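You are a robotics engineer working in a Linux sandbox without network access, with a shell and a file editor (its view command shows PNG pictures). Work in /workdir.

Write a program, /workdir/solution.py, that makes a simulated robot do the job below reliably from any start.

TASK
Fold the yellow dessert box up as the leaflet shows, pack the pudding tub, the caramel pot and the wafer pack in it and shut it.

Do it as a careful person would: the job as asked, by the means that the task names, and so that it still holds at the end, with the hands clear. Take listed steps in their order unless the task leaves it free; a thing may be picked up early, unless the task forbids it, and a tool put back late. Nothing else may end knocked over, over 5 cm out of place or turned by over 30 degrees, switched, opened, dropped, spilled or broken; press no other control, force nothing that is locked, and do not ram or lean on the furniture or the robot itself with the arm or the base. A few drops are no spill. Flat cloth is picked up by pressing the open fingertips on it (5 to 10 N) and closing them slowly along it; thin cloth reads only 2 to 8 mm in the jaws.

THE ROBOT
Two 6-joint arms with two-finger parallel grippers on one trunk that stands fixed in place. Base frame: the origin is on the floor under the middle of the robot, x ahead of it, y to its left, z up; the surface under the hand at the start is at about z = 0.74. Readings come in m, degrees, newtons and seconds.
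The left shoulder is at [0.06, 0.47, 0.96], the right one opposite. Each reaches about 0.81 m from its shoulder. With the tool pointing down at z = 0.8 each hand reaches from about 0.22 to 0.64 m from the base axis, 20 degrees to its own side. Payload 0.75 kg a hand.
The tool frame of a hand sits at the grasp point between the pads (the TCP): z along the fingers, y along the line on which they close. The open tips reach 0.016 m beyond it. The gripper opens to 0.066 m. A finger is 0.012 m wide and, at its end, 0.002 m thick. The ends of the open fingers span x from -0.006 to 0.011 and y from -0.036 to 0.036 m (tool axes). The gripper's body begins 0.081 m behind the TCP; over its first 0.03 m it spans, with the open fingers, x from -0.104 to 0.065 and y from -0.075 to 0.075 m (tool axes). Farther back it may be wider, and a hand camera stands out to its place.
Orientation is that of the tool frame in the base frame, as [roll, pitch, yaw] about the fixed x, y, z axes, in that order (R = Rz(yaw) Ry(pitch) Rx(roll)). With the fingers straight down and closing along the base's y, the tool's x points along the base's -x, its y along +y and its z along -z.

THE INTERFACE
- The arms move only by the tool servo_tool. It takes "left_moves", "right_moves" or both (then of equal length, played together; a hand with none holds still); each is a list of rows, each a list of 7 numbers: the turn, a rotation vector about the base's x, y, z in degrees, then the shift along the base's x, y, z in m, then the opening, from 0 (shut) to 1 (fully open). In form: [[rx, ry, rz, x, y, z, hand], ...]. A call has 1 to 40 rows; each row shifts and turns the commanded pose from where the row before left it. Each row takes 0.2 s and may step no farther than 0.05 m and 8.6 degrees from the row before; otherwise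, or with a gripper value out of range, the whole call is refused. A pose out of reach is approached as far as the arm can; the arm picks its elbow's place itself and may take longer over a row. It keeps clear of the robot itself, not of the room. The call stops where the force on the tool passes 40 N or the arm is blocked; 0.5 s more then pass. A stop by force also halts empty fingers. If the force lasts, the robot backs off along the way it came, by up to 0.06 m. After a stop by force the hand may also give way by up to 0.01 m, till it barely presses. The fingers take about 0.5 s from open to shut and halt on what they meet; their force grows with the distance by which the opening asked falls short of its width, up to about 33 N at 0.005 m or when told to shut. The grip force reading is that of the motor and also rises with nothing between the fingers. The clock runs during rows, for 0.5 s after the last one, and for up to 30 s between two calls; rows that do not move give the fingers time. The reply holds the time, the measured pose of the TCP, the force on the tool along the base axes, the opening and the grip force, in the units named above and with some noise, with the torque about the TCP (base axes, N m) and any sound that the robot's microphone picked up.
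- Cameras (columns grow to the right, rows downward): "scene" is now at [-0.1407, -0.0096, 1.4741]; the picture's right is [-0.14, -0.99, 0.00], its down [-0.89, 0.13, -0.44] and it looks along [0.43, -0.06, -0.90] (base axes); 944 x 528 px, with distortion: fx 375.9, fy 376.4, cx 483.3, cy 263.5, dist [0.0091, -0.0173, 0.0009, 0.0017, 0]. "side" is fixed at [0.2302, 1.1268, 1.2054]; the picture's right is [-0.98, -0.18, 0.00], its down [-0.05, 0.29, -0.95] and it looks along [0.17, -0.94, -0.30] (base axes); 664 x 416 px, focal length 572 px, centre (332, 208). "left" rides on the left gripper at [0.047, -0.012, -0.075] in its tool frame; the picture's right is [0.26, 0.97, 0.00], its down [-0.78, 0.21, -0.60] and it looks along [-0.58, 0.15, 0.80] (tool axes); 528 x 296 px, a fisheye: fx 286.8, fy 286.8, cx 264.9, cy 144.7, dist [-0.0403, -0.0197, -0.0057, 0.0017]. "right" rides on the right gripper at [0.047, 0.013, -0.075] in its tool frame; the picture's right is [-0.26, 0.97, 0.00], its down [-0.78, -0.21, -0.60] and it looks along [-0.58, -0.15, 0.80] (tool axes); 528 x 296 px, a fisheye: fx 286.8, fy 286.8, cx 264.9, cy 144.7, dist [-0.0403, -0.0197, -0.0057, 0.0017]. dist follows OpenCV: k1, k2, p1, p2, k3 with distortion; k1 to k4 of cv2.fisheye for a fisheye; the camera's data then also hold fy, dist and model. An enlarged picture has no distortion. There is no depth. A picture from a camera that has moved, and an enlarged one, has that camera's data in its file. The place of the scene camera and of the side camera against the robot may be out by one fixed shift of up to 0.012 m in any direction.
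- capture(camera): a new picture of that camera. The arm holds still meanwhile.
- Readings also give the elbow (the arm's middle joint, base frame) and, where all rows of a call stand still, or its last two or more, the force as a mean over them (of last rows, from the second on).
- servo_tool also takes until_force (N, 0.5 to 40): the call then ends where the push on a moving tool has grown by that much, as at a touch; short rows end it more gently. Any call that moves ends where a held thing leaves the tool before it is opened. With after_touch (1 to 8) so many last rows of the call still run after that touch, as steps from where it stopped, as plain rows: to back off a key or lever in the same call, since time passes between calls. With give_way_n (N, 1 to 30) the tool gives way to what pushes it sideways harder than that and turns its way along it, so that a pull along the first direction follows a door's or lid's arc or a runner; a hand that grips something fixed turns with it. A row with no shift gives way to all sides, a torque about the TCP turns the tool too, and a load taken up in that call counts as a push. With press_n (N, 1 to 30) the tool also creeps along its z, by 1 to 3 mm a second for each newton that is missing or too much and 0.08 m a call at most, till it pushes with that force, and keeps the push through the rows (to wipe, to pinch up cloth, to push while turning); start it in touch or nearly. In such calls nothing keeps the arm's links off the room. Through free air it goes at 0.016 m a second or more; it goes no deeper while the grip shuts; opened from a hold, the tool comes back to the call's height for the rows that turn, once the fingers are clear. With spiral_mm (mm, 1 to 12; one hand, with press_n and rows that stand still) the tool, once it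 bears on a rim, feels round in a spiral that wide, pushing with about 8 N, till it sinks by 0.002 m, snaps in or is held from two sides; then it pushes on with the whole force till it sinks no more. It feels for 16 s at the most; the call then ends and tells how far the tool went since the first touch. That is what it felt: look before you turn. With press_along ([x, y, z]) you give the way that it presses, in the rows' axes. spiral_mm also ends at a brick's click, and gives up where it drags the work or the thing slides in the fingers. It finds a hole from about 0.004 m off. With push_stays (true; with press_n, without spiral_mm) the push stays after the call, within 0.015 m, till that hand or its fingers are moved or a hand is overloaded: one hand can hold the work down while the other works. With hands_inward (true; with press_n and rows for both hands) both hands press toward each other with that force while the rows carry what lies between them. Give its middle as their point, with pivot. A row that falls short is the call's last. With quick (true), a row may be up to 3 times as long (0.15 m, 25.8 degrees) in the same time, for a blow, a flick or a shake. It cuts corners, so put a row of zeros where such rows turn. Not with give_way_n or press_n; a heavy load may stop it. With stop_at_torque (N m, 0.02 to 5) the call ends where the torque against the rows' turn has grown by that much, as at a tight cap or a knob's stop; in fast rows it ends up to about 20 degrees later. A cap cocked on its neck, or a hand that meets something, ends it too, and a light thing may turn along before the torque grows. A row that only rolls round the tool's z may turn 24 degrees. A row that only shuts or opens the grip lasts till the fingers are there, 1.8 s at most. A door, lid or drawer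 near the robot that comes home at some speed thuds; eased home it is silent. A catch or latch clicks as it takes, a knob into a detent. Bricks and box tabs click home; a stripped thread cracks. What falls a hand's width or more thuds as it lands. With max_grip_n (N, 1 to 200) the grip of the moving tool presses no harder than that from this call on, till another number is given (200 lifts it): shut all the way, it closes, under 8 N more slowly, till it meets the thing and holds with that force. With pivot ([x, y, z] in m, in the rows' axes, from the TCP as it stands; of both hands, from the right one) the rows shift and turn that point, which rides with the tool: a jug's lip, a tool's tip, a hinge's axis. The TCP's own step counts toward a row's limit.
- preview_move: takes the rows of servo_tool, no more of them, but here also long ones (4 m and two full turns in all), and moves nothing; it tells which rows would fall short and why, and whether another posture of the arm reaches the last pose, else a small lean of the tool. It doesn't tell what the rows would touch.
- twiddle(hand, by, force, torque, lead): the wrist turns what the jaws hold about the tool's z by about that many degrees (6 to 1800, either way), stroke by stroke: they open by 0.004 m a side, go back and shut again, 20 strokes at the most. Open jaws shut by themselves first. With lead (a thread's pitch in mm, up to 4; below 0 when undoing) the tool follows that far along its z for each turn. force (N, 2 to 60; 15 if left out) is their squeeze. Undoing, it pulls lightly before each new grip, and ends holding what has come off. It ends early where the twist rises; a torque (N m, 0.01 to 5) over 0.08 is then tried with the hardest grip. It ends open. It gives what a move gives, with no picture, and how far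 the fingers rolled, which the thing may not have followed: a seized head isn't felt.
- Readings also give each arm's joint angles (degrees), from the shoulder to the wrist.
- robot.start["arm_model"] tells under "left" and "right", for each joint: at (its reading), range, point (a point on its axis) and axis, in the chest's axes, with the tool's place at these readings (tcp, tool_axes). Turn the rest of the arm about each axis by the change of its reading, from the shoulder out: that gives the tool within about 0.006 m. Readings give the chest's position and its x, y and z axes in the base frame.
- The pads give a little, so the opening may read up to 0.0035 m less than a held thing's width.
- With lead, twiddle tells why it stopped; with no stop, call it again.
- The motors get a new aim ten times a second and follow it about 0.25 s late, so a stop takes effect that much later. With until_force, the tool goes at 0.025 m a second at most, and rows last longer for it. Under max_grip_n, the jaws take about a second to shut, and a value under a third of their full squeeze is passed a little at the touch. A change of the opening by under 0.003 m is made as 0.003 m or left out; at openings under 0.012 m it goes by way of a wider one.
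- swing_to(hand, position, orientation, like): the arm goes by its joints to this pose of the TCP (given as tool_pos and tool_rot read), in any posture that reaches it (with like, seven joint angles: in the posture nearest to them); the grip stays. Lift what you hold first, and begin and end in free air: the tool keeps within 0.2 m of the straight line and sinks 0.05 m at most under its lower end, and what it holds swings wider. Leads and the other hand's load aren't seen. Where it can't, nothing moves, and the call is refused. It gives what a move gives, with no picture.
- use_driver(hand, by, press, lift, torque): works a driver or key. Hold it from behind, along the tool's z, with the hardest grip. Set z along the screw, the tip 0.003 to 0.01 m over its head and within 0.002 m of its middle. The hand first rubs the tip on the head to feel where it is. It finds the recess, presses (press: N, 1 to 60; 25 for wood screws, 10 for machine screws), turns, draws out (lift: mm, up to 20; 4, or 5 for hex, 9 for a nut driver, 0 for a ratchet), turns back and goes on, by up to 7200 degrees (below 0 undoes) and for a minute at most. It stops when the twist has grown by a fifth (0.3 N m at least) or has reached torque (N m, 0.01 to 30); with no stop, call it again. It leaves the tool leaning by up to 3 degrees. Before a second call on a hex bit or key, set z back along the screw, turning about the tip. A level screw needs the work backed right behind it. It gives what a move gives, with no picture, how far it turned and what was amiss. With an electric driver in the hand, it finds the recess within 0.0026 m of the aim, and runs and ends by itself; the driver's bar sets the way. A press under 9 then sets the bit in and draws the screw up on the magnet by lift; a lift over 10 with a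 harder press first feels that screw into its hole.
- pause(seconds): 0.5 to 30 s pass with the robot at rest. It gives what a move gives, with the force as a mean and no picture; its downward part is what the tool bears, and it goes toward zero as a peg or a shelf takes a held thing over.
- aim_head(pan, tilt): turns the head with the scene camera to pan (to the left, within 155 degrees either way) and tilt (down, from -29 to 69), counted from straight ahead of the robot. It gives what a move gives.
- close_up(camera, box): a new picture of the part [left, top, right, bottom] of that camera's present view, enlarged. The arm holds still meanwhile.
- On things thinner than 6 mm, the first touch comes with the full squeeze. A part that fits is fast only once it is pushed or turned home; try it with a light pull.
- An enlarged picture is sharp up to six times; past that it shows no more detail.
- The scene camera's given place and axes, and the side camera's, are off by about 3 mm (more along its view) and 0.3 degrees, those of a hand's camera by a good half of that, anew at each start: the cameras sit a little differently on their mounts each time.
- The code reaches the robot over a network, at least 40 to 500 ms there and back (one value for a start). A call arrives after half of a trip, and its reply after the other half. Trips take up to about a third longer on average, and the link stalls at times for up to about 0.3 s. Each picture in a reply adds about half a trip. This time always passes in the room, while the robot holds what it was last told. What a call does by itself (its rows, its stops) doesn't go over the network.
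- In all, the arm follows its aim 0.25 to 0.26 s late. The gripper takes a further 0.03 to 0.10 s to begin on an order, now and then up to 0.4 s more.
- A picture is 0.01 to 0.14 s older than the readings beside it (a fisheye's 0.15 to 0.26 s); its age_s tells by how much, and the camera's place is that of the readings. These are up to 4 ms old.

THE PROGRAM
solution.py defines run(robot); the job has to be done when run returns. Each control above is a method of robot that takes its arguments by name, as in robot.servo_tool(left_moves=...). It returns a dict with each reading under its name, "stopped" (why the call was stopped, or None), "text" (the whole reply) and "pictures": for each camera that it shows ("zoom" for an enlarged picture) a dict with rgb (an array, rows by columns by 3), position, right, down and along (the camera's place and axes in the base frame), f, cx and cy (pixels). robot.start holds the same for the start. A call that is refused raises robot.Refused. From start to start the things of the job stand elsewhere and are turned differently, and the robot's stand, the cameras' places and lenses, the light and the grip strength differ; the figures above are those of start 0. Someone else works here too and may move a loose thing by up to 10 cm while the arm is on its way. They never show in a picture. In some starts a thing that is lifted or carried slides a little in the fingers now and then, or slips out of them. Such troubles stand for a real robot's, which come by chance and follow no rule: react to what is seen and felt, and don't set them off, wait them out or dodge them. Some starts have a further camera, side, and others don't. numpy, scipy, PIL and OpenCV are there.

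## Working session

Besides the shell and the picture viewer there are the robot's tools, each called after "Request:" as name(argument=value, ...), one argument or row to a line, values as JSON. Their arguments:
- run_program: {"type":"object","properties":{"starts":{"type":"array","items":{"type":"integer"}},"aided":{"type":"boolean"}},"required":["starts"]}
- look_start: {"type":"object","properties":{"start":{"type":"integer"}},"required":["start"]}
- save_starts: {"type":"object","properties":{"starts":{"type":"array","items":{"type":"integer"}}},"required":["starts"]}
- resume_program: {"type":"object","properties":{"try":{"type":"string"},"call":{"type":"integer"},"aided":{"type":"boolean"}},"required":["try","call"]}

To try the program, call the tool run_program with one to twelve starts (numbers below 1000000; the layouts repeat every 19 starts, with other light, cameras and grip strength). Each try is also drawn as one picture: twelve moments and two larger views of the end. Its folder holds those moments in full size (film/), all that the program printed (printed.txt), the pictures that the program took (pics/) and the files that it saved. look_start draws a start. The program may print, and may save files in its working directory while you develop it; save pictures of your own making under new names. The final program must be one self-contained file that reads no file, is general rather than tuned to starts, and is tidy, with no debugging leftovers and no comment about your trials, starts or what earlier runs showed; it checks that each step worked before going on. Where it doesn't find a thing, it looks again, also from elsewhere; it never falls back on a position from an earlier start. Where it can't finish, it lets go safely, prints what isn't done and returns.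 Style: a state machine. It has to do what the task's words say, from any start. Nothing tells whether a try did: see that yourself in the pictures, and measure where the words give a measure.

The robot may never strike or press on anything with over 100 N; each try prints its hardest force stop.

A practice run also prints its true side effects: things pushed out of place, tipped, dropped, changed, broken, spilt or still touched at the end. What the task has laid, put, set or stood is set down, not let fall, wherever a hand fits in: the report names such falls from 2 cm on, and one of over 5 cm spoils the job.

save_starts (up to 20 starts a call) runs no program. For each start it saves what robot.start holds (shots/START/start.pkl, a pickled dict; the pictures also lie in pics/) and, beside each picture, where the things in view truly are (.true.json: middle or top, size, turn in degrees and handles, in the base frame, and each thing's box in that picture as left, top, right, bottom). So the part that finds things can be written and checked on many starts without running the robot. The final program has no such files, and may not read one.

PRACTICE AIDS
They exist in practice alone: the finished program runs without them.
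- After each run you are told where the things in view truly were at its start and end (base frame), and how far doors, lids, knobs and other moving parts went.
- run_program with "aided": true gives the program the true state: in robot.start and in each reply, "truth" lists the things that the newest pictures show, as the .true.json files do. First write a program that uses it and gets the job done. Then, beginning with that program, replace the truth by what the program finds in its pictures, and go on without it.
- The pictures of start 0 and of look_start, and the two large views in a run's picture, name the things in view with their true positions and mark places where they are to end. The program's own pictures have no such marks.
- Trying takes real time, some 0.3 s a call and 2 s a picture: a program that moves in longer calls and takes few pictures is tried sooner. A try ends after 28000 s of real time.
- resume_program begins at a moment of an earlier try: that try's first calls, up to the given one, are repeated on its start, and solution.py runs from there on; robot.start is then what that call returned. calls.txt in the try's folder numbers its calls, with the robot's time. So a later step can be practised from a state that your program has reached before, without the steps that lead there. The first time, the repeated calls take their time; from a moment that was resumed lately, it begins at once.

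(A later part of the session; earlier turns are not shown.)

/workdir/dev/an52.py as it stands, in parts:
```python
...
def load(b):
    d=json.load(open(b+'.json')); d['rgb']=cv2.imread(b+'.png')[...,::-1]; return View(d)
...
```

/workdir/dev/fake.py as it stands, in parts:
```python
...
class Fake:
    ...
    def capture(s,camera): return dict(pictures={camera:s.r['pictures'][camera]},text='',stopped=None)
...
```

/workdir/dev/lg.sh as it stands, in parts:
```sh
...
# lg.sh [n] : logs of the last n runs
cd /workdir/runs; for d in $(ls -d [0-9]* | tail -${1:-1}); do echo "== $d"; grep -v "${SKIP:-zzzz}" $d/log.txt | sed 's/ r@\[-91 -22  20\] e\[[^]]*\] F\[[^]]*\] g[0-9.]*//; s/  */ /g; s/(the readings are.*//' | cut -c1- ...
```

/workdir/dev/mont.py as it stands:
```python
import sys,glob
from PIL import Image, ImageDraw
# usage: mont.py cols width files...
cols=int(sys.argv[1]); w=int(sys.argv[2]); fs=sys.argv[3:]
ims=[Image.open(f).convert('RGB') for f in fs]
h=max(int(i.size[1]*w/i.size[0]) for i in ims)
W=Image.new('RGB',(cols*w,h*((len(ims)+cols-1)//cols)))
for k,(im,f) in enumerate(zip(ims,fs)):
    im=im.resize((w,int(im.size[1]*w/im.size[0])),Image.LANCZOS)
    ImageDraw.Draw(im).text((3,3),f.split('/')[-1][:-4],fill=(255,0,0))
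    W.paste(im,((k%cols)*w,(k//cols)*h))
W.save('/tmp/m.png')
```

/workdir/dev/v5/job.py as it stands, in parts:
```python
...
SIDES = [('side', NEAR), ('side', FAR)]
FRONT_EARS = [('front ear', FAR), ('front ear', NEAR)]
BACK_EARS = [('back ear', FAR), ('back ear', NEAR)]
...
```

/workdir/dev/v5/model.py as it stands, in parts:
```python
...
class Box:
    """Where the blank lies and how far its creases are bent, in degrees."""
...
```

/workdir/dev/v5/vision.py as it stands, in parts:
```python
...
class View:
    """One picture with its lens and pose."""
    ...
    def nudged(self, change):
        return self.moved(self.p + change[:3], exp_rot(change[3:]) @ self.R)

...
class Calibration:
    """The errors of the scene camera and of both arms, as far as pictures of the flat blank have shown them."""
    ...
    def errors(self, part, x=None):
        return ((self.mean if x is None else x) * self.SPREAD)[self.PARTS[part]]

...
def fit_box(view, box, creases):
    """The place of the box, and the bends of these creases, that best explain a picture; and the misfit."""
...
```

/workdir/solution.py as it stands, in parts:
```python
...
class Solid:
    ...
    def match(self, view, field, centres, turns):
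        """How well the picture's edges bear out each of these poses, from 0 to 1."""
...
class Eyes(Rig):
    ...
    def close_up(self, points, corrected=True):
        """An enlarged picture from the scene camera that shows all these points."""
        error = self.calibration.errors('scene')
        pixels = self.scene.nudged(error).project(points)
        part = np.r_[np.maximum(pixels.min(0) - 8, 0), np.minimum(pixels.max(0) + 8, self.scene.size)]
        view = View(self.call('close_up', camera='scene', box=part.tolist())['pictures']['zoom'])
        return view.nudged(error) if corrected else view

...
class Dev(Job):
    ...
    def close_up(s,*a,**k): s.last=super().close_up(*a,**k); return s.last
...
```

```bash
cd /workdir/runs; for s in 192 193 190; do echo == $s; sed -n '/raise_front_wall/,$p' 093_start$s/log.txt | sed 's/ r@\[-9[0-9] -2[0-9]  [12][0-9]\] e\[[^]]*\] F\[[^]]*\] g[0-9.]*//; s/  */ /g' | cut -c1-210; done; grep -n "cal bias" 093_start192/log.txt
```

```text
== 192
[245] raise_front_wall 0.395 -0.034 -3.9 Sn=78 Sf=71 FEf=73 FEn=76 BEf=76 BEn=75 F=43 T=4/1 I=0
 .250 box 0.400 -0.035 -4 F42 T1 I1 Sn89 FEn86 BEn76 BEf78
 .252 box 0.400 -0.035 -4 F42 T1 I1 Sn89 FEn86 BEn76 BEf78
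 .255 l@[ 28 102 82] e[5 5 1] F[-9 10 1] g60.1 box 0.400 -0.036 -4 F84 T4 I3 Sn89 FEn89 BEn76 Sf70 FEf87 BEf78
 .257 l@[28 65 70] e[5 5 1] F[-9 13 4] g65.2 box 0.400 -0.037 -5 F91 T33 I13 Sn90 FEn96 BEn76 Sf71 FEf101 BEf78
 .259 l@[28 47 43] e[5 3 2] F[-8 10 4] g50.8 box 0.400 -0.037 -5 F91 T81 I11 Sn89 FEn90 BEn76 Sf88 FEf105 BEf78
 .261 l@[28 54 3] e[1 3 0] F[-12 16 14] g29.5 box 0.400 -0.035 -3 F89 T96 I61 Sn90 FEn90 BEn76 Sf90 FEf90 BEf78
 .263 l@[28 63 8] e[ 0 0 -5] F[ 12 -17 -1] g8.6 box 0.400 -0.036 -4 F90 T70 I110 Sn89 FEn90 BEn76 Sf89 FEf90 BEf78
 .265 l@[28 63 8] e[-1 0 -4] F[ 9 -13 -2] g8.6 box 0.400 -0.036 -3 F90 T70 I110 Sn89 FEn90 BEn76 Sf89 FEf90 BEf78
 .267 l@[28 63 8] e[ 0 1 -4] F[ 7 -10 -1] g8.6 box 0.400 -0.035 -3 F90 T70 I110 Sn89 FEn90 BEn76 Sf89 FEf90 BEf78
 .269 l@[28 63 8] e[ 1 1 -3] F[ 7 -10 0] g8.6 r@[-92 -40 61] e[ 2 1 -2] F[ 6 8 -4] g29.9 box 0.402 -0.034 -3 F90 T70 I110 Sn89 FEn90 BEn76 Sf89 FEf90 BEf78
 .272 l@[28 63 8] e[ 2 2 -2] F[ 5 -7 -4] g8.6 r@[-72 62 64] e[ 1 1 -2] F[-2 -6 2] g0.0 box 0.402 -0.034 -4 F90 T70 I110 Sn89 FEn90 BEn76 Sf89 FEf90 BEf78
 .276 l@[28 63 8] e[ 2 2 -2] F[ 4 -6 -4] g8.6 r@[-72 62 52] e[-2 1 4] F[1 3 3] g0.0 box 0.402 -0.034 -4 F90 T70 I110 Sn89 FEn90 BEn76 Sf89 FEf90 BEf78
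 .278 l@[28 63 8] e[ 2 2 -2] F[ 4 -6 -4] g8.6 r@[-72 62 52] e[-4 -1 1] F[ 2 2 15] g0.0 box 0.402 -0.034 -3 F90 T73 I107 Sn89 FEn90 BEn76 Sf89 FEf90 BEf78
 .280 l@[28 63 8] e[ 2 1 -1] F[ 4 -6 -4] g8.6 r@[-72 62 52] e[-4 -2 0] F[ 3 4 20] g0.0 box 0.402 -0.034 -3 F90 T79 I101 Sn89 FEn90 BEn76 Sf89 FEf90 BEf78
 ~ 281 click, click
 .282 l@[28 63 8] e[ 1 1 -1] F[ 3 -5 -4] g8.6 r@[-72 62 52] e[-4 -2 -1] F[ 4 4 24] g0.0 box 0.402 -0.035 -3 F90 T81 I100 Sn89 FEn90 BEn76 Sf89 FEf90 BEf78
 .284 l@[28 63 8] e[ 1 1 -1] F[ 3 -5 -3] g8.6 r@[-80 55 80] e[-3 0 2] F[ 4 10 -5] g0.0 box 0.402 -0.035 -3 F90 T82 I99 Sn89 FEn90 BEn76 Sf89 FEf90 BEf78
 .286 l@[28 68 30] e[ 1 0 -2] F[ 5 -6 -3] g60.1 r@[-80 55 80] e[-3 0 2] F[ 3 9 -4] g0.0 box 0.401 -0.034 -3 F90 T81 I98 Sn89 FEn90 BEn76 Sf89 FEf90 BEf78
 .288 l@[28 68 75] e[ 1 1 -5] F[-1 0 -5] g60.1 r@[-98 39 118] e[-2 0 3] F[ 4 12 -4] g30.6 box 0.401 -0.034 -3 F90 T81 I98 Sn89 FEn90 BEn76 Sf89 FEf90 BEf78
[289] roll_front_wall 0.400 -0.033 -3.9 d[ 2.8 -0.1] Sn=86 Sf=91 FEf=90 FEn=90 BEf=78 BEn=75 F=89 T=64 I=128
 .294 l@[ 0 58 52] e[2 2 2] F[-5 6 21] g60.1 box 0.401 -0.033 -3 F89 T83 I96 Sn89 FEn90 BEn76 Sf89 FEf90 BEf78
 .296 l@[ 0 74 95] e[4 0 0] F[ 9 -11 -2] g60.1 box 0.401 -0.033 -3 F89 T83 I96 Sn89 FEn90 BEn76 Sf89 FEf90 BEf78
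[297] seat_tabs 0.400 -0.032 -3.8 d[ 2.6 -0.1] Sn=86 Sf=91 FEf=86 FEn=90 BEf=78 BEn=75 F=88 T=60 I=128
END done 298 780
== 193
[211] raise_front_wall 0.393 -0.033 -0.4 Sn=77 Sf=73 FEf=70 FEn=75 BEf=76 BEn=79 F=41/44 T=2 I=7/1
 .216 box 0.392 -0.034 0 F41 T1 I1 Sn90 FEn86 BEn80 BEf77
 .218 box 0.393 -0.034 0 F41 T1 I1 Sn90 FEn86 BEn80 BEf77
 .221 l@[ 28 102 82] e[2 4 0] F[-9 12 1] g60.1 box 0.393 -0.035 0 F86 T4 I4 Sn90 FEn89 BEn80 Sf70 FEf88
 .223 l@[28 65 70] e[ 4 7 -2] F[-8 14 3] g65.1 box 0.394 -0.037 -1 F91 T35 I13 Sn90 FEn98 BEn80 Sf71 FEf102
 .225 l@[28 47 43] e[5 4 0] F[-8 11 5] g49.9 box 0.394 -0.037 -1 F91 T84 I11 Sn90 FEn90 BEn80 Sf89 FEf104 BEf77
 .227 l@[28 54 3] e[-1 3 1] F[-12 16 13] g30.0 box 0.393 -0.034 1 F89 T97 I62 Sn90 FEn90 BEn80 Sf90 FEf90 BEf77
 .229 l@[28 63 8] e[ 0 -1 -4] F[ 14 -18 -3] g8.2 box 0.394 -0.036 0 F90 T71 I109 Sn90 FEn90 BEn80 Sf89 FEf90 BEf77
 .231 l@[28 63 8] e[ 0 0 -4] F[ 12 -15 -4] g8.2 box 0.394 -0.036 0 F90 T71 I109 Sn90 FEn90 BEn80 Sf89 FEf90 BEf77
 .233 l@[28 63 8] e[-1 1 -4] F[ 14 -17 -1] g9.0 box 0.394 -0.035 0 F90 T71 I109 Sn90 FEn90 BEn80 Sf89 FEf90 BEf77
 .235 l@[28 63 8] e[ 0 2 -3] F[ 5 -8 -1] g9.0 r@[-92 -40 61] e[ 0 1 -5] F[ 5 6 -5] g29.6 box 0.394 -0.034 0 F90 T71 I109 Sn90 FEn90 BEn80 Sf89 FEf90 BEf77
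 .238 l@[28 63 8] e[ 0 1 -1] F[ 7 -9 0] g9.0 r@[-72 62 64] e[-2 1 -4] F[-4 -9 3] g0.0 box 0.394 -0.034 0 F90 T71 I109 Sn89 FEn90 BEn80 Sf89 FEf90 BEf77
 .242 l@[28 63 8] e[-1 2 -2] F[ 6 -7 -4] g9.0 r@[-72 62 52] e[1 1 3] F[0 0 4] g0.0 box 0.395 -0.034 0 F90 T72 I108 Sn89 FEn90 BEn80 Sf89 FEf90 BEf77
 ~ 243 click, click
 .244 l@[28 63 8] e[-1 1 -1] F[ 6 -6 -5] g9.0 r@[-72 62 52] e[ 0 -1 1] F[ 0 0 15] g0.0 box 0.394 -0.034 0 F90 T81 I100 Sn89 FEn90 BEn80 Sf89 FEf90 BEf77
 .246 l@[28 63 8] e[-1 1 -1] F[ 5 -6 -3] g9.0 r@[-80 55 80] e[-2 1 1] F[ 5 11 -3] g0.0 box 0.394 -0.034 0 F90 T81 I99 Sn89 FEn90 BEn80 Sf89 FEf90 BEf77
 .248 l@[28 68 30] e[-2 1 -6] F[-1 -1 -5] g59.7 r@[-80 55 80] e[-1 1 1] F[ 3 8 -4] g0.0 box 0.394 -0.033 0 F90 T81 I98 Sn89 FEn90 BEn80 Sf89 FEf90 BEf77
 .250 l@[28 68 75] e[-1 0 -3] F[ 4 -6 -4] g59.7 r@[-98 39 118] e[-1 1 1] F[ 4 10 -3] g29.6 box 0.394 -0.033 0 F90 T81 I98 Sn89 FEn90 BEn80 Sf89 FEf90 BEf77
[251] roll_front_wall 0.396 -0.031 -0.2 d[ 2.4 -0.6] Sn=87 Sf=91 FEf=90 FEn=90 BEf=77 BEn=79 F=89 T=80 I=110
 .258 l@[ 0 58 52] e[0 4 2] F[ 4 -5 20] g59.7 box 0.394 -0.033 0 F89 T81 I98 Sn89 FEn90 BEn80 Sf89 FEf90 BEf77
 .260 l@[ 0 74 95] e[ 1 3 -1] F[ 10 -11 -3] g59.7 box 0.394 -0.032 0 F90 T81 I98 Sn89 FEn90 BEn80 Sf89 FEf90 BEf77
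[261] seat_tabs 0.395 -0.030 -0.2 d[ 2. -0.4] Sn=87 Sf=91 FEf=90 FEn=90 BEf=77 BEn=79 F=89 T=78/81 I=112
END done 262 735
== 190
[224] raise_front_wall 0.389 -0.030 -0.3 Sn=78 Sf=71 FEf=73 FEn=75 BEf=75 BEn=78 F=44 T=1 I=0
 .229 box 0.388 -0.027 0 F42 T1 I1 Sn89 FEn86 BEn79 BEf76
 .231 box 0.388 -0.026 0 F42 T1 I1 Sn89 FEn86 BEn79 BEf76
 .234 l@[ 28 102 82] e[ 2 3 -2] F[-7 10 2] g60.1 box 0.389 -0.027 0 F86 T4 I4 Sn90 FEn89 BEn79 Sf70 FEf88
 .236 l@[28 65 70] e[ 4 6 -3] F[-9 15 3] g64.9 box 0.390 -0.030 -1 F91 T35 I13 Sn90 FEn98 BEn79 Sf71 FEf102
 .238 l@[28 47 43] e[ 5 4 -1] F[-10 13 6] g49.4 box 0.390 -0.030 -1 F91 T84 I12 Sn90 FEn90 BEn79 Sf90 FEf106 BEf76
 .240 l@[28 54 3] e[0 0 0] F[-6 8 12] g28.6 box 0.389 -0.028 0 F89 T97 I60 Sn90 FEn90 BEn79 Sf90 FEf90 BEf76
 .242 l@[28 63 8] e[-2 -3 -5] F[ 13 -18 -1] g16.8 box 0.389 -0.026 1 F89 T75 I96 Sn90 FEn90 BEn79 Sf90 FEf90 BEf76
 .244 l@[28 63 8] e[-1 1 -4] F[ 7 -10 0] g8.5 box 0.389 -0.027 1 F90 T71 I109 Sn89 FEn90 BEn79 Sf89 FEf90 BEf76
 .246 l@[28 63 8] e[-1 1 -4] F[ 0 -2 0] g8.8 box 0.389 -0.027 1 F90 T71 I109 Sn89 FEn90 BEn79 Sf89 FEf90 BEf76
 .248 l@[28 63 8] e[-1 1 -3] F[ 6 -8 0] g8.8 r@[-91 -40 61] e[-2 0 -3] F[ 4 8 -3] g30.2 box 0.389 -0.027 1 F90 T71 I109 Sn89 FEn90 BEn79 Sf89 FEf90 BEf76
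 .251 l@[28 63 8] e[ 0 1 -3] F[ 5 -6 -2] g8.8 r@[-72 62 64] e[-1 1 -2] F[-4 -8 4] g0.0 box 0.390 -0.027 0 F90 T71 I109 Sn89 FEn90 BEn79 Sf89 FEf90 BEf76
 .256 l@[28 63 8] e[ 0 1 -2] F[ 4 -5 -3] g8.8 r@[-72 62 52] e[ 3 -1 3] F[0 2 3] g0.0 box 0.390 -0.027 0 F90 T72 I109 Sn89 FEn90 BEn79 Sf89 FEf90 BEf76
 ~ 257 click, click
 .258 l@[28 63 8] e[-1 0 -2] F[ 4 -6 -4] g8.8 r@[-72 62 52] e[ 1 -3 1] F[ 0 -2 15] g0.0 box 0.390 -0.028 1 F90 T80 I100 Sn89 FEn90 BEn79 Sf89 FEf90 BEf76
 .260 l@[28 63 8] e[-1 0 -2] F[ 3 -4 -3] g8.8 r@[-80 55 80] e[-1 0 2] F[ 3 9 -5] g0.0 box 0.390 -0.028 1 F90 T80 I100 Sn89 FEn90 BEn79 Sf89 FEf90 BEf76
 .262 l@[28 68 30] e[-2 0 -4] F[-2 2 -5] g59.9 r@[-80 55 80] e[-1 -1 1] F[ 3 6 -4] g0.0 box 0.390 -0.027 1 F90 T80 I99 Sn89 FEn90 BEn79 Sf89 FEf90 BEf76
 .264 l@[28 68 75] e[-1 2 -4] F[-2 3 -5] g59.9 r@[-98 39 118] e[0 0 0] F[ 4 10 -3] g30.2 box 0.390 -0.027 1 F90 T80 I99 Sn89 FEn90 BEn79 Sf89 FEf90 BEf76
[265] roll_front_wall 0.392 -0.030 -0.1 d[2.4 0.3] Sn=86 Sf=91 FEf=104 FEn=90 BEf=76 BEn=79 F=89 T=91/80 I=101
 .272 l@[ 0 58 52] e[2 1 1] F[-2 0 20] g59.5 box 0.389 -0.027 1 F89 T87 I92 Sn89 FEn90 BEn79 Sf89 FEf90 BEf76
 .274 l@[ 0 74 95] e[ 0 0 -2] F[ 9 -10 -3] g59.9 box 0.388 -0.025 1 F89 T87 I92 Sn89 FEn90 BEn79 Sf89 FEf90 BEf76
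[275] seat_tabs 0.391 -0.028 -0.1 d[4.1 0.2] Sn=86 Sf=93 FEf=104 FEn=90 BEf=77 BEn=79 F=87 T=91/87 I=98
END done 276 754
1:   cal bias [-3.9  0.8]
16:   cal bias [-3.9  1.5]
```

```bash
cd /workdir/dev; ./final.sh >/dev/null; cat ov.py | head -40; cat model.py; sed -n '/^def fit_box/,/^def /p' vision.py
```

```text
"""python ov.py RUN:n ... : look pictures with the fit (red) and the truth (blue)"""
from off import *
ims=[]
def draw(im,v,b,c):
    for o,(R,t) in zip(OUTLINES,b.places()): cv2.polylines(im,[np.int32(v.project(o@R.T+t)*8)],True,c,1,cv2.LINE_AA,3)
for a in sys.argv[1:]:
    pat,n=a.split(':')
    for run,r in records(pat,'box'):
        if r[1]!=int(n): continue
        v=unpack(r[3]); im=np.uint8(v.rgb)[...,::-1].copy(); b,m=fit_box(v,Box(**r[4]),r[5]); im2=im.copy(); draw(im2,v,b,(0,0,255))
        print(a,m*100,{str(k):(round(Box(**r[4]).bends[k]),round(b.bends[k]),r[6] and np.round(r[6]['bends'][k])) for k in r[5]})
        ims+=[cv2.resize(i,(470,int(i.shape[0]*470/i.shape[1])),interpolation=cv2.INTER_AREA) for i in(im,im2)]
h=max(i.shape[0] for i in ims); ims=[np.pad(i,((0,h-i.shape[0]),(0,0),(0,0))) for i in ims]; c=min(len(ims),4); ims+=[ims[0]*0]*(-len(ims)%c)
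cv2.imwrite('/tmp/m.png',np.vstack([np.hstack(ims[i:i+c]) for i in range(0,len(ims),c)]))


# ---- Box ----

NEAR, FAR = -1, 1  # the signs of u on the two sides of the box


def level_grid(x, y, z):
    return np.stack(np.broadcast_arrays(x[:, None], y[None], z), -1)


def mirrored(half):
    return half + [(-u, v) for u, v in reversed(half)]


def blank():
    """The panels of the flat blank in mm: parent, a point of the crease, the way out from it, outline."""
    panels = {
        'base': (None, None, None, mirrored([(91.5, -66.6), (91.5, 66.6)])),
        'front': ('base', (0, 66.6), (0, 1), mirrored([(94, 66.6), (94, 114.7)])),
        'rim': ('front', (0, 114.7), (0, 1), mirrored([(89, 114.7), (89, 121.4)])),
        'inner': ('rim', (0, 121.4), (0, 1), mirrored([(89, 121.4), (86, 168), (70, 168), (67, 171), (35, 171), (32, 168)])),
        'back': ('base', (0, -66.6), (0, -1), mirrored([(94, -114.7), (94, -66.6)])),
        'lid': ('back', (0, -114.7), (0, -1), mirrored([(87.3, -238), (87.3, -114.7)])),
        'flap': ('lid', (0, -238), (0, -1), mirrored([(70, -277.4), (82, -238)]))}
    for s in NEAR, FAR:
        for name, parent, crease, out, outline in (
                ('side', 'base', (91.5, 0), (1, 0), [(91.5, -63.3), (139.7, -63.3), (139.7, 63.3), (91.5, 63.3)]),
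                ('front ear', ('side', s), (116, 63.3), (0, 1),
                 [(95.3, 63.3), (137.7, 63.3), (137.7, 104), (128, 123.5), (95.3, 123.5)]),
                ('back ear', ('side', s), (116, -63.3), (0, -1),
                 [(95.3, -118), (128, -118), (137.7, -98.5), (137.7, -63.3), (95.3, -63.3)]),
                ('wing', 'lid', (87.1, -176), (1, 0),
                 [(87.1, -231.8), (126.6, -215.5), (126.6, -163.5), (119.2, -149), (111.2, -137), (100.2, -126.2),
                  (93.5, -122.3), (87.1, -121.5)])):
            panels[name, s] = (parent, (s * crease[0], crease[1]), (s * out[0], out[1]), [(s * u, v) for u, v in outline[::s]])
    return panels


PANELS = blank()
NAMES = list(PANELS)
OUTLINES = [np.array([(u, v, 0) for u, v in PANELS[name][3]]) / 1000 for name in NAMES]
HINGES = {name: (np.array([*crease, 0]) / 1000, np.radians(np.cross([*out, 0], Z)))
          for name, (parent, crease, out, _) in PANELS.items() if parent}


def panel_chart():
    """For each square mm round the blank the number of the panel that lies there, or -1."""
    chart = np.full((640, 320), -1, np.int32)
    for k, name in enumerate(NAMES):
        cv2.fillPoly(chart, [np.int32((np.array(PANELS[name][3]) + (160, 320)) * 16)], k, shift=4)
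    return chart


CHART = panel_chart()


def panel_at(uv):
    """The number of the panel at a place on the flat blank, given in m, or -1."""
    return CHART[np.clip(uv[..., 1] * 1000 + 320.5, 0, 639).astype(int), np.clip(uv[..., 0] * 1000 + 160.5, 0, 319).astype(int)]


def edge_points(step=5):
    """Points along the cut edges: the panel's number, the place on the blank, the way out, and whether no card lies beyond."""
    found = []
    for k, name in enumerate(NAMES):
        corners = np.array(PANELS[name][3], float)
        for a, b in zip(corners, np.roll(corners, -1, 0)):
            length = np.linalg.norm(b - a)
            out = np.cross([*(b - a) / length, 0], Z)
            out *= np.sign(out[:2] @ (a - corners.mean(0)))
            n = int(length / step) * (length > 8)
            found += [(k, np.r_[a + (b - a) * (2 + (length - 4) * (i + 0.5) / n) / length, 0] / 1000, out) for i in range(n)]
    panel, place, out = map(np.array, zip(*found))
    beyond = panel_at(place + 0.002 * out)
    parent = np.array([NAMES.index(PANELS[name][0] or name) for name in NAMES])
    cut = (beyond < 0) | ((parent[beyond] != panel) & (parent[panel] != beyond))
    return panel[cut], place[cut], out[cut], ((beyond < 0) & (panel_at(place + 0.006 * out) < 0))[cut]


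EDGE_PANEL, EDGE_PLACE, EDGE_OUT, EDGE_OPEN = edge_points()


class Box:
    """Where the blank lies and how far its creases are bent, in degrees."""

    def __init__(self, x, y, yaw, bends=None):
        self.x, self.y, self.yaw = x, y, yaw
        self.bends = {**dict.fromkeys(HINGES, 0), **(bends or {})}

    def bent(self, bends):
        return Box(self.x, self.y, self.yaw, {**self.bends, **bends})

    def places(self, panels=NAMES):
        """The turns and shifts that take panels from the flat blank to where they are."""
        found = {'base': (turn(Z, self.yaw), np.array([self.x, self.y, BOARD_TOP + 0.0015]))}

        def place(panel):
            if panel not in found:
                (R, t), (crease, axis) = place(PANELS[panel][0]), HINGES[panel]
                turned = R @ exp_rot(axis * self.bends[panel])
                found[panel] = turned, t + (R - turned) @ crease
            return found[panel]

        return [place(panel) for panel in panels]

    def place(self, panel):
        return self.places([panel])[0]

    def corners(self):
        return np.vstack([outline @ R.T + t for outline, (R, t) in zip(OUTLINES, self.places())])

    def surface(self):
        grid = level_grid(np.arange(-0.138, 0.14, 0.006), np.arange(-0.276, 0.17, 0.006), 0)
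        return np.vstack([grid[panel_at(grid) == k] @ R.T + t for k, (R, t) in enumerate(self.places())])

    def measure(self, point):
        """A place, in mm along the box and over the board."""
        return 1000 * (point - self.at(0, 0)) @ turn(Z, self.yaw)

    def on(self, panel, u, v, w=0):
        """The place of a point of a panel, given in mm; w counts from the middle of the card to its inner face."""
        R, t = self.place(panel)
        return t + R @ np.array([u, v, w]) / 1000

    def at(self, u, v, height=0):
        """The place that is given in mm along the box and over the board."""
        return self.on('base', u, v, height - 1.5)

    def along(self, u, v, w=0, panel='base'):
        """The vector that is given in a panel's axes."""
        return self.place(panel)[0] @ np.array([u, v, w], float)

    def outline(self):
        """Points on the outline of the upper face of the flat blank, and the way out from each."""
        R, t = self.place('base')
        return (EDGE_PLACE[EDGE_OPEN] + 0.0015 * Z) @ R.T + t, EDGE_OUT[EDGE_OPEN] @ R.T
def fit_box(view, box, creases):
    """The place of the box, and the bends of these creases, that best explain a picture; and the misfit."""
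    likeness, guess = Likeness(view), np.array([1000 * box.x, 1000 * box.y, 2 * box.yaw, *(box.bends[c] / 1.5 for c in creases)])
    random, single = np.random.default_rng(0), np.eye(len(guess))
    least = np.array([-20 * ('ear' in c[0]) - 8 * (c == 'flap') for c in creases])
    moves = list(single) + [(single[3 + creases.index(PANELS[c][0])] - k * single[3 + i]) for i, c in enumerate(creases)
                            if PANELS[c][0] in creases and c in ('rim', 'inner', 'lid', 'flap') for k in (1, 2)]

    def shape(x):
        return Box(x[0] / 1000, x[1] / 1000, x[2] / 2, {**box.bends, **dict(zip(creases, 1.5 * x[3:]))})

    def value(x, blur):
        return likeness.score(shape(x), blur) - np.abs(x - guess).sum() - 100 * np.maximum(least - x[3:], 0).sum()

    def scan(x, blur):
        for i in range(3, len(x)):
            x = max([x, *(x + (np.arange(0, 90, 3.0) - x[i])[:, None] * single[i])], key=lambda y: value(y, blur))
        return x

    def improve(x, blur, steps, moves=moves):
        best = value(x, blur)
        for step in steps:
            for _ in range(8):
                before = best
                for move, sign in itertools.product(moves, (1, -1)):
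                    while (tried := value(x + sign * step * move, blur)) > best:
                        best, x = tried, x + sign * step * move
                if best < before + 2:
                    break
        return x

    found = []
    for share in 1, 0.55, 1.2:
        x = improve(np.r_[guess[:3], share * guess[3:]], 2.5, (16, 6, 3), single[:3])
        found.append(improve(improve(scan(improve(x, 2.5, (8, 3)), 2.5), 2.5, (3,)), 1.2, (1.5,)))
    for _ in range(10):
        x = max(found, key=lambda x: value(x, 1.2)) + random.normal(size=len(guess)) * np.r_[3, 3, 3, [12] * len(creases)]
        found.append(improve(improve(x, 2.5, (8, 3)), 1.2, (1.5,)))
    x = improve(scan(max(found, key=lambda x: value(x, 1.2)), 1.2), 1.2, (1.5, 0.7, 0.35))
    return shape(x), likeness.misfit(shape(x))


def lid_is_flush(view, box):
```

```bash
cd /workdir; cat > dev/peek.py <<'E'
import re
SH={'right side':'Sn','left side':'Sf','right front ear':'FEn','left front ear':'FEf','front wall':'F','wall top':'T','inner wall':'I'}
def run(robot):
    s=robot.start
    print([l[:200] for l in s['text'].split('\n') if not re.match(r'(left_joint|right_joint|left_elbow|right_elbow|chest|head)',l)][:22])
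    for cam,box in ('scene',[350,230,520,380]),('side',[230,120,380,230]):
        r=robot.close_up(camera=cam,box=box)
        T={t['name'].replace('yellow dessert box ',''):t for t in r.get('truth',[])}
        print(cam,T.get('yellow dessert box',{}).get('centre'),T.get('yellow dessert box',{}).get('yaw'),{SH[k]:t.get('now') for k,t in T.items() if k in SH})
    robot.capture(camera='left')
E
cp dev/peek.py solution.py; cat runs/092_start192/pics/294_zoom.json; cd dev; cat off.py
```

```text
{"position": [-0.1268, 0.0, 1.4871], "right": [0.0005, -1.0, 0.0], "down": [-0.809, -0.0004, -0.5878], "along": [0.5878, 0.0003, -0.809], "f": 1580.6, "cx": 292.6, "cy": 255.9, "age_s": 0.05}"""offline helpers: records from looks.pkl"""
import pickle,glob,cv2,numpy as np,os,sys
src=''.join(open(f'/workdir/dev/{f}.py').read() for f in('core','model','vision','eyes','act','carry','job')); exec(src)
np.set_printoptions(precision=1,suppress=True,linewidth=200)
def unpack(d):
    v=View.__new__(View); v.__dict__.update(d); v.rgb=np.float32(cv2.imdecode(d['rgb'],1)); return v
def records(pat,kind):
    for f in sorted(glob.glob(f'/workdir/runs/{pat}/looks.pkl')):
        with open(f,'rb') as h:
            while True:
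                try: r=pickle.load(h)
                except EOFError: break
                if r[0]==kind: yield f.split('/')[-2],r
```

Request:
resume_program(
  try="092_start192",
  call=259,
  aided=true,
)

```text
start 192: the program ran to its end; ended at 596 s after 3 calls; force stops 0; side effects: gift box inner is still touched; gift box right side is still touched; picture: runs/094_start192/film.png
truly, at the start (base frame, m): yellow dessert box middle [0.442, -0.164, 0.757], turned 180.0 degrees; pudding tub middle [0.337, 0.179, 0.772], turned -54.0 degrees; yellow dessert box inside top [0.442, -0.165, 0.759], turned 180.0 degrees; caramel pot middle [0.503, 0.067, 0.772], turned -61.0 degrees; wafer pack middle [0.466, 0.203, 0.772], turned 122.0 degrees; yellow dessert box right front ear middle [0.327, -0.071, 0.757], turned to -0.0 degrees (shut 90.0, open 0.0); yellow dessert box right side middle [0.327, -0.163, 0.757], turned to 0.0 degrees (shut 90.0, open 0.0); yellow dessert box front wall middle [0.442, -0.073, 0.757], turned to -0.0 degrees (shut 90.0, open 0.0); yellow dessert box wall top middle [0.442, -0.045, 0.757], turned to -0.0 degrees (shut 90.0, open 0.0); yellow dessert box inner wall middle [0.443, -0.019, 0.757], turned to 0.0 degrees (shut 90.0, open 0.0); white prep board middle [0.442, -0.165, 0.748], turned -90.0 degrees; yellow dessert box right back ear middle [0.327, -0.254, 0.757], turned to 0.0 degrees (shut 90.0, open 0.0); yellow dessert box back wall middle [0.442, -0.254, 0.757], turned to -0.0 degrees (shut 90.0, open 0.0); yellow dessert box left front ear middle [0.558, -0.071, 0.757], turned to -0.0 degrees (shut 90.0, open 0.0); yellow dessert box left side middle [0.558, -0.164, 0.757], turned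 to 0.0 degrees (shut 90.0, open 0.0); yellow dessert box right lid wing middle [0.337, -0.343, 0.757], turned to 0.0 degrees (shut 90.0, open 0.0)
truly, at the end (base frame, m): yellow dessert box middle [0.4, -0.048, 0.757], turned 170.0 degrees; pudding tub middle [0.334, 0.295, 0.756], turned -55.0 degrees; yellow dessert box inside top [0.4, -0.049, 0.759], turned 170.0 degrees; caramel pot middle [0.565, 0.295, 0.756], turned -62.0 degrees; wafer pack middle [0.466, 0.294, 0.756], turned 122.0 degrees; yellow dessert box right side middle [0.31, -0.032, 0.782], turned to 90.3 degrees (shut 90.0, open 0.0); yellow dessert box right back ear middle [0.326, -0.103, 0.781], turned to 82.5 degrees (shut 90.0, open 0.0); yellow dessert box inner wall middle [0.415, 0.04, 0.832], turned to 9.9 degrees (shut 90.0, open 0.0); yellow dessert box wall top middle [0.415, 0.038, 0.805], turned to 10.4 degrees (shut 90.0, open 0.0); yellow dessert box right front ear middle [0.35, 0.026, 0.781], turned to 88.4 degrees (shut 90.0, open 0.0); yellow dessert box front wall middle [0.413, 0.028, 0.78], turned to 66.3 degrees (shut 90.0, open 0.0); yellow dessert box left front ear middle [0.484, 0.008, 0.79], turned to 79.6 degrees (shut 90.0, open 0.0); yellow dessert box back wall middle [0.385, -0.137, 0.757], turned to 0.0 degrees (shut 90.0, open 0.0); yellow dessert box right lid wing middle [0.267, -0.207, 0.757], turned to 0.0 degrees (shut 90.0, open 0.0); yellow dessert box left side middle [0.499, -0.064, 0.78], turned to 69.3 degrees (shut 90.0, open 0.0); yellow dessert box left back ear middle [0.463, -0.13, 0.789], turned to 74.7 degrees (shut 90.0, open 0.0)
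truly, parts that move: yellow dessert box right front ear turns from 90 (shut) to 0 (open) degrees: -0 at the start, -33.4 to 135.8 on the way, 88.4 at the end; yellow dessert box right side turns from 90 (shut) to 0 (open) degrees: 0 at the start, 0 to 148.7 on the way, 90.3 at the end; yellow dessert box front wall turns from 90 (shut) to 0 (open) degrees: -0 at the start, -0 to 90.6 on the way, 66.3 at the end; yellow dessert box wall top turns from 90 (shut) to 0 (open) degrees: -0 at the start, -0 to 10.4 on the way, 10.4 at the end; yellow dessert box inner wall turns from 90 (shut) to 0 (open) degrees: 0 at the start, 0 to 9.9 on the way, 9.9 at the end; yellow dessert box right back ear turns from 90 (shut) to 0 (open) degrees: 0 at the start, -33.4 to 157.2 on the way, 82.5 at the end; yellow dessert box back wall turns from 90 (shut) to 0 (open) degrees: -0 at the start, -0 to 1.8 on the way, 0 at the end; yellow dessert box left front ear turns from 90 (shut) to 0 (open) degrees: -0 at the start, -22.5 to 135.7 on the way, 79.6 at the end
['time: 594.7', 'left_tool_pos: [0.4502, 0.0684, 0.8653]', 'left_tool_rot: [-166.5, 2.3, 179.1]', 'left_contact_force: [-2.1, 8.2, 8.3]', 'left_ft_torque: [-0.24, -0.11, 0.01]', 'left_opening: 0.0601', 'left_grip_force: 0.1', 'right_tool_pos: [0.3071, -0.0624, 0.7904]', 'right_tool_rot: [178.2, -23.9, 86.5]', 'right_contact_force: [0.0, -1.7, 17.0]', 'right_ft_torque: [0.01, 0.04, -0.25]', 'right_opening: 0.0032', 'right_grip_force: 23.8', "left joints allow a turn about the tool's z of: [210.0, -130.0]"]
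scene [0.4, -0.048, 0.757] 170.0 {'Sn': 90.3, 'I': 9.9, 'T': 10.4, 'FEn': 88.4, 'F': 66.2, 'FEf': 79.5, 'Sf': 69.3}
side [0.4, -0.048, 0.757] 170.0 {'Sn': 90.3, 'I': 9.9, 'T': 10.4, 'FEn': 88.4, 'F': 66.3, 'FEf': 79.6, 'Sf': 69.3}
```

```bash
cd /workdir/dev; python mont.py 3 560 ../runs/094_start192/pics/*zoom.png ../runs/094_start192/pics/*_left.png; ls ../runs/094_start192/pics/
```

```text
303_zoom.json
303_zoom.png
304_zoom.json
304_zoom.png
305_left.json
305_left.png
```

View /tmp/m.png

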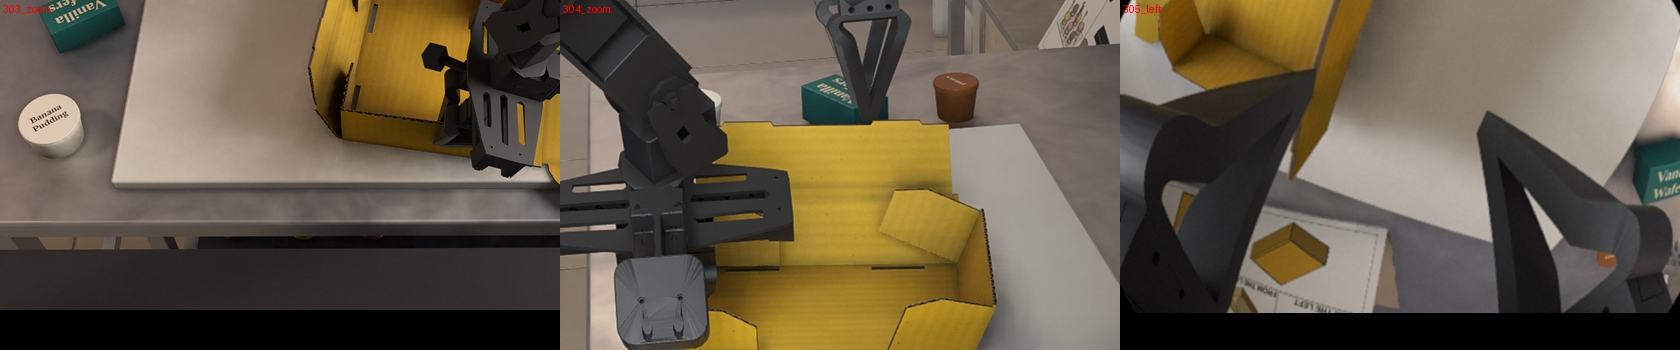

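```bash
cd /workdir/dev; cat > an60.py <<'E'
from off import *
import json
from PIL import Image
def snap(run,n=None):
    d=None
    with open(f'/workdir/runs/{run}/snap.pkl','rb') as f:
        while True:
            try: e=pickle.load(f)
            except EOFError: return d
            d=e
            if e['n']==n: return d
d=snap('093_start192'); cal=Calibration.__new__(Calibration); cal.__dict__.update(d['calibration'])
def view(n):
    p=f'/workdir/runs/092_start192/pics/{n}_zoom'; j=json.load(open(p+'.json')); j['rgb']=np.array(Image.open(p+'.png').convert('RGB'))
    return View(j).nudged(cal.errors('scene'))
loose=SIDES+FRONT_EARS+BACK_EARS+['front','rim','inner']
base={**dict.fromkeys(SIDES+FRONT_EARS+BACK_EARS,76)}
for n,b in (278,dict(front=0)),(294,dict(front=50)),(310,dict(front=90,rim=80,inner=100)),(338,dict(front=90,rim=80,inner=100)),(347,dict(front=90,rim=80,inner=100)),(355,dict(front=90,rim=80,inner=100)),(369,dict(front=90,rim=80,inner=100)),(383,dict(front=90,rim=80,inner=100)):
    box,m=fit_box(view(n),Box(0.4,-0.03,-3,{**base,**b}),loose)
    print(n,f'{box.x:.3f} {box.y:.3f} {box.yaw:.1f}',[round(box.bends[k]) for k in loose],m*100)
E
python an60.py 2>&1 | tail
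```

```text
278 0.392 -0.035 -3.0 [63, 77, 70, 70, 74, 83, 1, 0, 2] [0.4 0.4]
294 0.392 -0.036 -3.9 [79, 72, 69, 76, 74, 83, 42, 4, 0] [0.4 0.3]
310 0.400 -0.061 -7.5 [78, 72, 67, 77, 74, 82, 42, 9, 1] [0.5 0.3]
338 0.399 -0.048 -7.0 [87, 89, 82, 83, 74, 73, 91, 39, 151] [0.5 0.3]
347 0.399 -0.044 -6.5 [87, 90, 81, 82, 74, 73, 146, 112, 119] [0.5 0.2]
355 0.396 -0.036 -6.7 [82, 84, 76, 78, 74, 73, 51, 73, 36] [0.4 0.2]
369 0.401 -0.029 -4.6 [82, 84, 76, 82, 74, 73, 51, 70, 43] [0.5 0.2]
383 0.404 -0.027 -3.6 [81, 85, 76, 82, 74, 73, 52, 76, 36] [0.5 0.2]
```

Request:
resume_program(
  try="092_start192",
  call=258,
  aided=true,
)

```text
start 192: the program ran to its end; ended at 592 s after 3 calls; force stops 0; side effects: gift box inner is still touched; gift box right side is still touched; picture: runs/095_start192/film.png
truly, at the start (base frame, m): yellow dessert box middle [0.442, -0.164, 0.757], turned 180.0 degrees; pudding tub middle [0.337, 0.179, 0.772], turned -54.0 degrees; yellow dessert box inside top [0.442, -0.165, 0.759], turned 180.0 degrees; caramel pot middle [0.503, 0.067, 0.772], turned -61.0 degrees; wafer pack middle [0.466, 0.203, 0.772], turned 122.0 degrees; yellow dessert box right front ear middle [0.327, -0.071, 0.757], turned to -0.0 degrees (shut 90.0, open 0.0); yellow dessert box right side middle [0.327, -0.163, 0.757], turned to 0.0 degrees (shut 90.0, open 0.0); yellow dessert box front wall middle [0.442, -0.073, 0.757], turned to -0.0 degrees (shut 90.0, open 0.0); yellow dessert box wall top middle [0.442, -0.045, 0.757], turned to -0.0 degrees (shut 90.0, open 0.0); yellow dessert box inner wall middle [0.443, -0.019, 0.757], turned to 0.0 degrees (shut 90.0, open 0.0); white prep board middle [0.442, -0.165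, 0.748], turned -90.0 degrees; yellow dessert box right back ear middle [0.327, -0.254, 0.757], turned to 0.0 degrees (shut 90.0, open 0.0); yellow dessert box back wall middle [0.442, -0.254, 0.757], turned to -0.0 degrees (shut 90.0, open 0.0); yellow dessert box left front ear middle [0.558, -0.071, 0.757], turned to -0.0 degrees (shut 90.0, open 0.0); yellow dessert box left side middle [0.558, -0.164, 0.757], turned to 0.0 degrees (shut 90.0, open 0.0); yellow dessert box right lid wing middle [0.337, -0.343, 0.757], turned to 0.0 degrees (shut 90.0, open 0.0)
truly, at the end (base frame, m): yellow dessert box middle [0.397, -0.035, 0.757], turned 176.0 degrees; pudding tub middle [0.334, 0.295, 0.756], turned -55.0 degrees; yellow dessert box inside top [0.397, -0.037, 0.759], turned 176.0 degrees; caramel pot middle [0.565, 0.295, 0.756], turned -62.0 degrees; wafer pack middle [0.466, 0.294, 0.756], turned 122.0 degrees; yellow dessert box right side middle [0.305, -0.029, 0.782], turned to 89.3 degrees (shut 90.0, open 0.0); yellow dessert box right back ear middle [0.328, -0.098, 0.782], turned to 82.5 degrees (shut 90.0, open 0.0); yellow dessert box inner wall middle [0.405, 0.096, 0.802], turned to 0.3 degrees (shut 90.0, open 0.0); yellow dessert box wall top middle [0.404, 0.074, 0.786], turned to 0.1 degrees (shut 90.0, open 0.0); yellow dessert box front wall middle [0.402, 0.051, 0.771], turned to 34.1 degrees (shut 90.0, open 0.0); yellow dessert box right front ear middle [0.338, 0.035, 0.782], turned to 84.7 degrees (shut 90.0, open 0.0); yellow dessert box left front ear middle [0.475, 0.033, 0.789], turned to 70.2 degrees (shut 90.0, open 0.0); yellow dessert box back wall middle [0.391, -0.126, 0.757], turned to 0.0 degrees (shut 90.0, open 0.0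); yellow dessert box right lid wing middle [0.281, -0.207, 0.757], turned to 0.0 degrees (shut 90.0, open 0.0); yellow dessert box left back ear middle [0.467, -0.11, 0.789], turned to 74.7 degrees (shut 90.0, open 0.0); yellow dessert box lid middle [0.386, -0.211, 0.757], turned to -0.0 degrees (shut 90.0, open 0.0)
truly, parts that move: yellow dessert box right front ear turns from 90 (shut) to 0 (open) degrees: -0 at the start, -33.4 to 135.8 on the way, 84.7 at the end; yellow dessert box right side turns from 90 (shut) to 0 (open) degrees: 0 at the start, 0 to 148.7 on the way, 89.3 at the end; yellow dessert box front wall turns from 90 (shut) to 0 (open) degrees: -0 at the start, -0 to 90.6 on the way, 34.1 at the end; yellow dessert box wall top turns from 90 (shut) to 0 (open) degrees: -0 at the start, -0 to 10.3 on the way, 0.1 at the end; yellow dessert box inner wall turns from 90 (shut) to 0 (open) degrees: 0 at the start, 0 to 8.6 on the way, 0.3 at the end; yellow dessert box right back ear turns from 90 (shut) to 0 (open) degrees: 0 at the start, -33.4 to 157.2 on the way, 82.5 at the end; yellow dessert box back wall turns from 90 (shut) to 0 (open) degrees: -0 at the start, -0 to 1.8 on the way, 0 at the end; yellow dessert box left front ear turns from 90 (shut) to 0 (open) degrees: -0 at the start, -22.5 to 135.7 on the way, 70.2 at the end
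['time: 590.6', 'left_tool_pos: [0.4399, 0.1217, 0.8287]', 'left_tool_rot: [-152.2, -0.4, 177.5]', 'left_contact_force: [-1.2, 2.9, 5.1]', 'left_ft_torque: [-0.03, 0.24, 0.03]', 'left_opening: 0.0', 'left_grip_force: 18.2', 'right_tool_pos: [0.3047, -0.0601, 0.7911]', 'right_tool_rot: [178.0, -24.0, 86.9]', 'right_contact_force: [-2.6, -3.3, 16.1]', 'right_ft_torque: [0.18, -0.02, -0.29]', 'right_opening: 0.0022', 'right_grip_force: 23.8', "left joints allow a turn about the tool's z of: [180.0, -160.0]"]
scene [0.397, -0.035, 0.757] 176.0 {'Sn': 89.3, 'I': 0.3, 'T': 0.1, 'F': 34.2, 'FEn': 84.7, 'FEf': 70.2}
side [0.397, -0.035, 0.757] 176.0 {'Sn': 89.3, 'I': 0.3, 'T': 0.1, 'F': 34.2, 'FEn': 84.7, 'FEf': 70.2}
```

```bash
cd /workdir/dev; python mont.py 3 560 ../runs/095_start192/pics/*zoom.png ../runs/095_start192/pics/*_left.png; grep -n "^ *\.25[0-2]" ../runs/093_start192/log.txt | cut -c1-200; for r in ../runs/0[6-9]*_start*/log.txt; do grep -h "^\[.*raise_front_wall" $r | tail -1 | sed 's/.*F=/F=/'; done | sort | uniq -c | sort -k2 | head -70 | tr '\n' ';'
```

```text
29:   .250 r@[-92 -22  20] e[ 0  2 -3] F[-5 -5  4] g2.2 box 0.400 -0.035 -4 F42 T1 I1 Sn89 FEn86 BEn76 BEf78
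30:   .252 r@[-92 -22  20] e[ 0  1 -3] F[-1 -1 13] g2.2 box 0.400 -0.035 -4 F42 T1 I1 Sn89 FEn86 BEn76 BEf78
      1 F=35/44 T=15/1 I=0;      1 F=37 T=13/1 I=0;      1 F=38 T=1 I=13/1;      1 F=38 T=10/0 I=0;      1 F=38/44 T=0/4 I=14/1;      1 F=39 T=6/0 I=3;      1 F=39 T=8/0 I=0;      1 F=39 T=9/1 I=1;      1 F=39/44 T=8/1 I=2;      1 F=39/44 T=9/0 I=0;      1 F=40 T=5/1 I=2;      1 F=40 T=5/1 I=5/1;      1 F=40 T=6/1 I=2;      1 F=40 T=8/1 I=-0;      1 F=40/44 T=5/1 I=3;      1 F=40/44 T=7/1 I=1;      3 F=40/44 T=8/1 I=0;      1 F=40/44 T=8/1 I=1;      1 F=40/45 T=0 I=8/1;      1 F=40/45 T=6/1 I=3;      1 F=41 T=2 I=4/1;      1 F=41/44 T=2 I=7/1;      1 F=41/45 T=8/0 I=0;      1 F=42 T=1 I=4/1;      1 F=42 T=1 I=5/1;      1 F=42 T=3 I=0;      2 F=42 T=3 I=1;      4 F=42 T=4/1 I=1;      1 F=42 T=5/1 I=0;      1 F=42 T=5/1 I=1;      1 F=42 T=5/1 I=2;      1 F=42 T=6/1 I=0;      1 F=43 T=2 I=2;      2 F=43 T=3 I=1;      1 F=43 T=4/1 I=0;      1 F=44 T=1 I=0;
```

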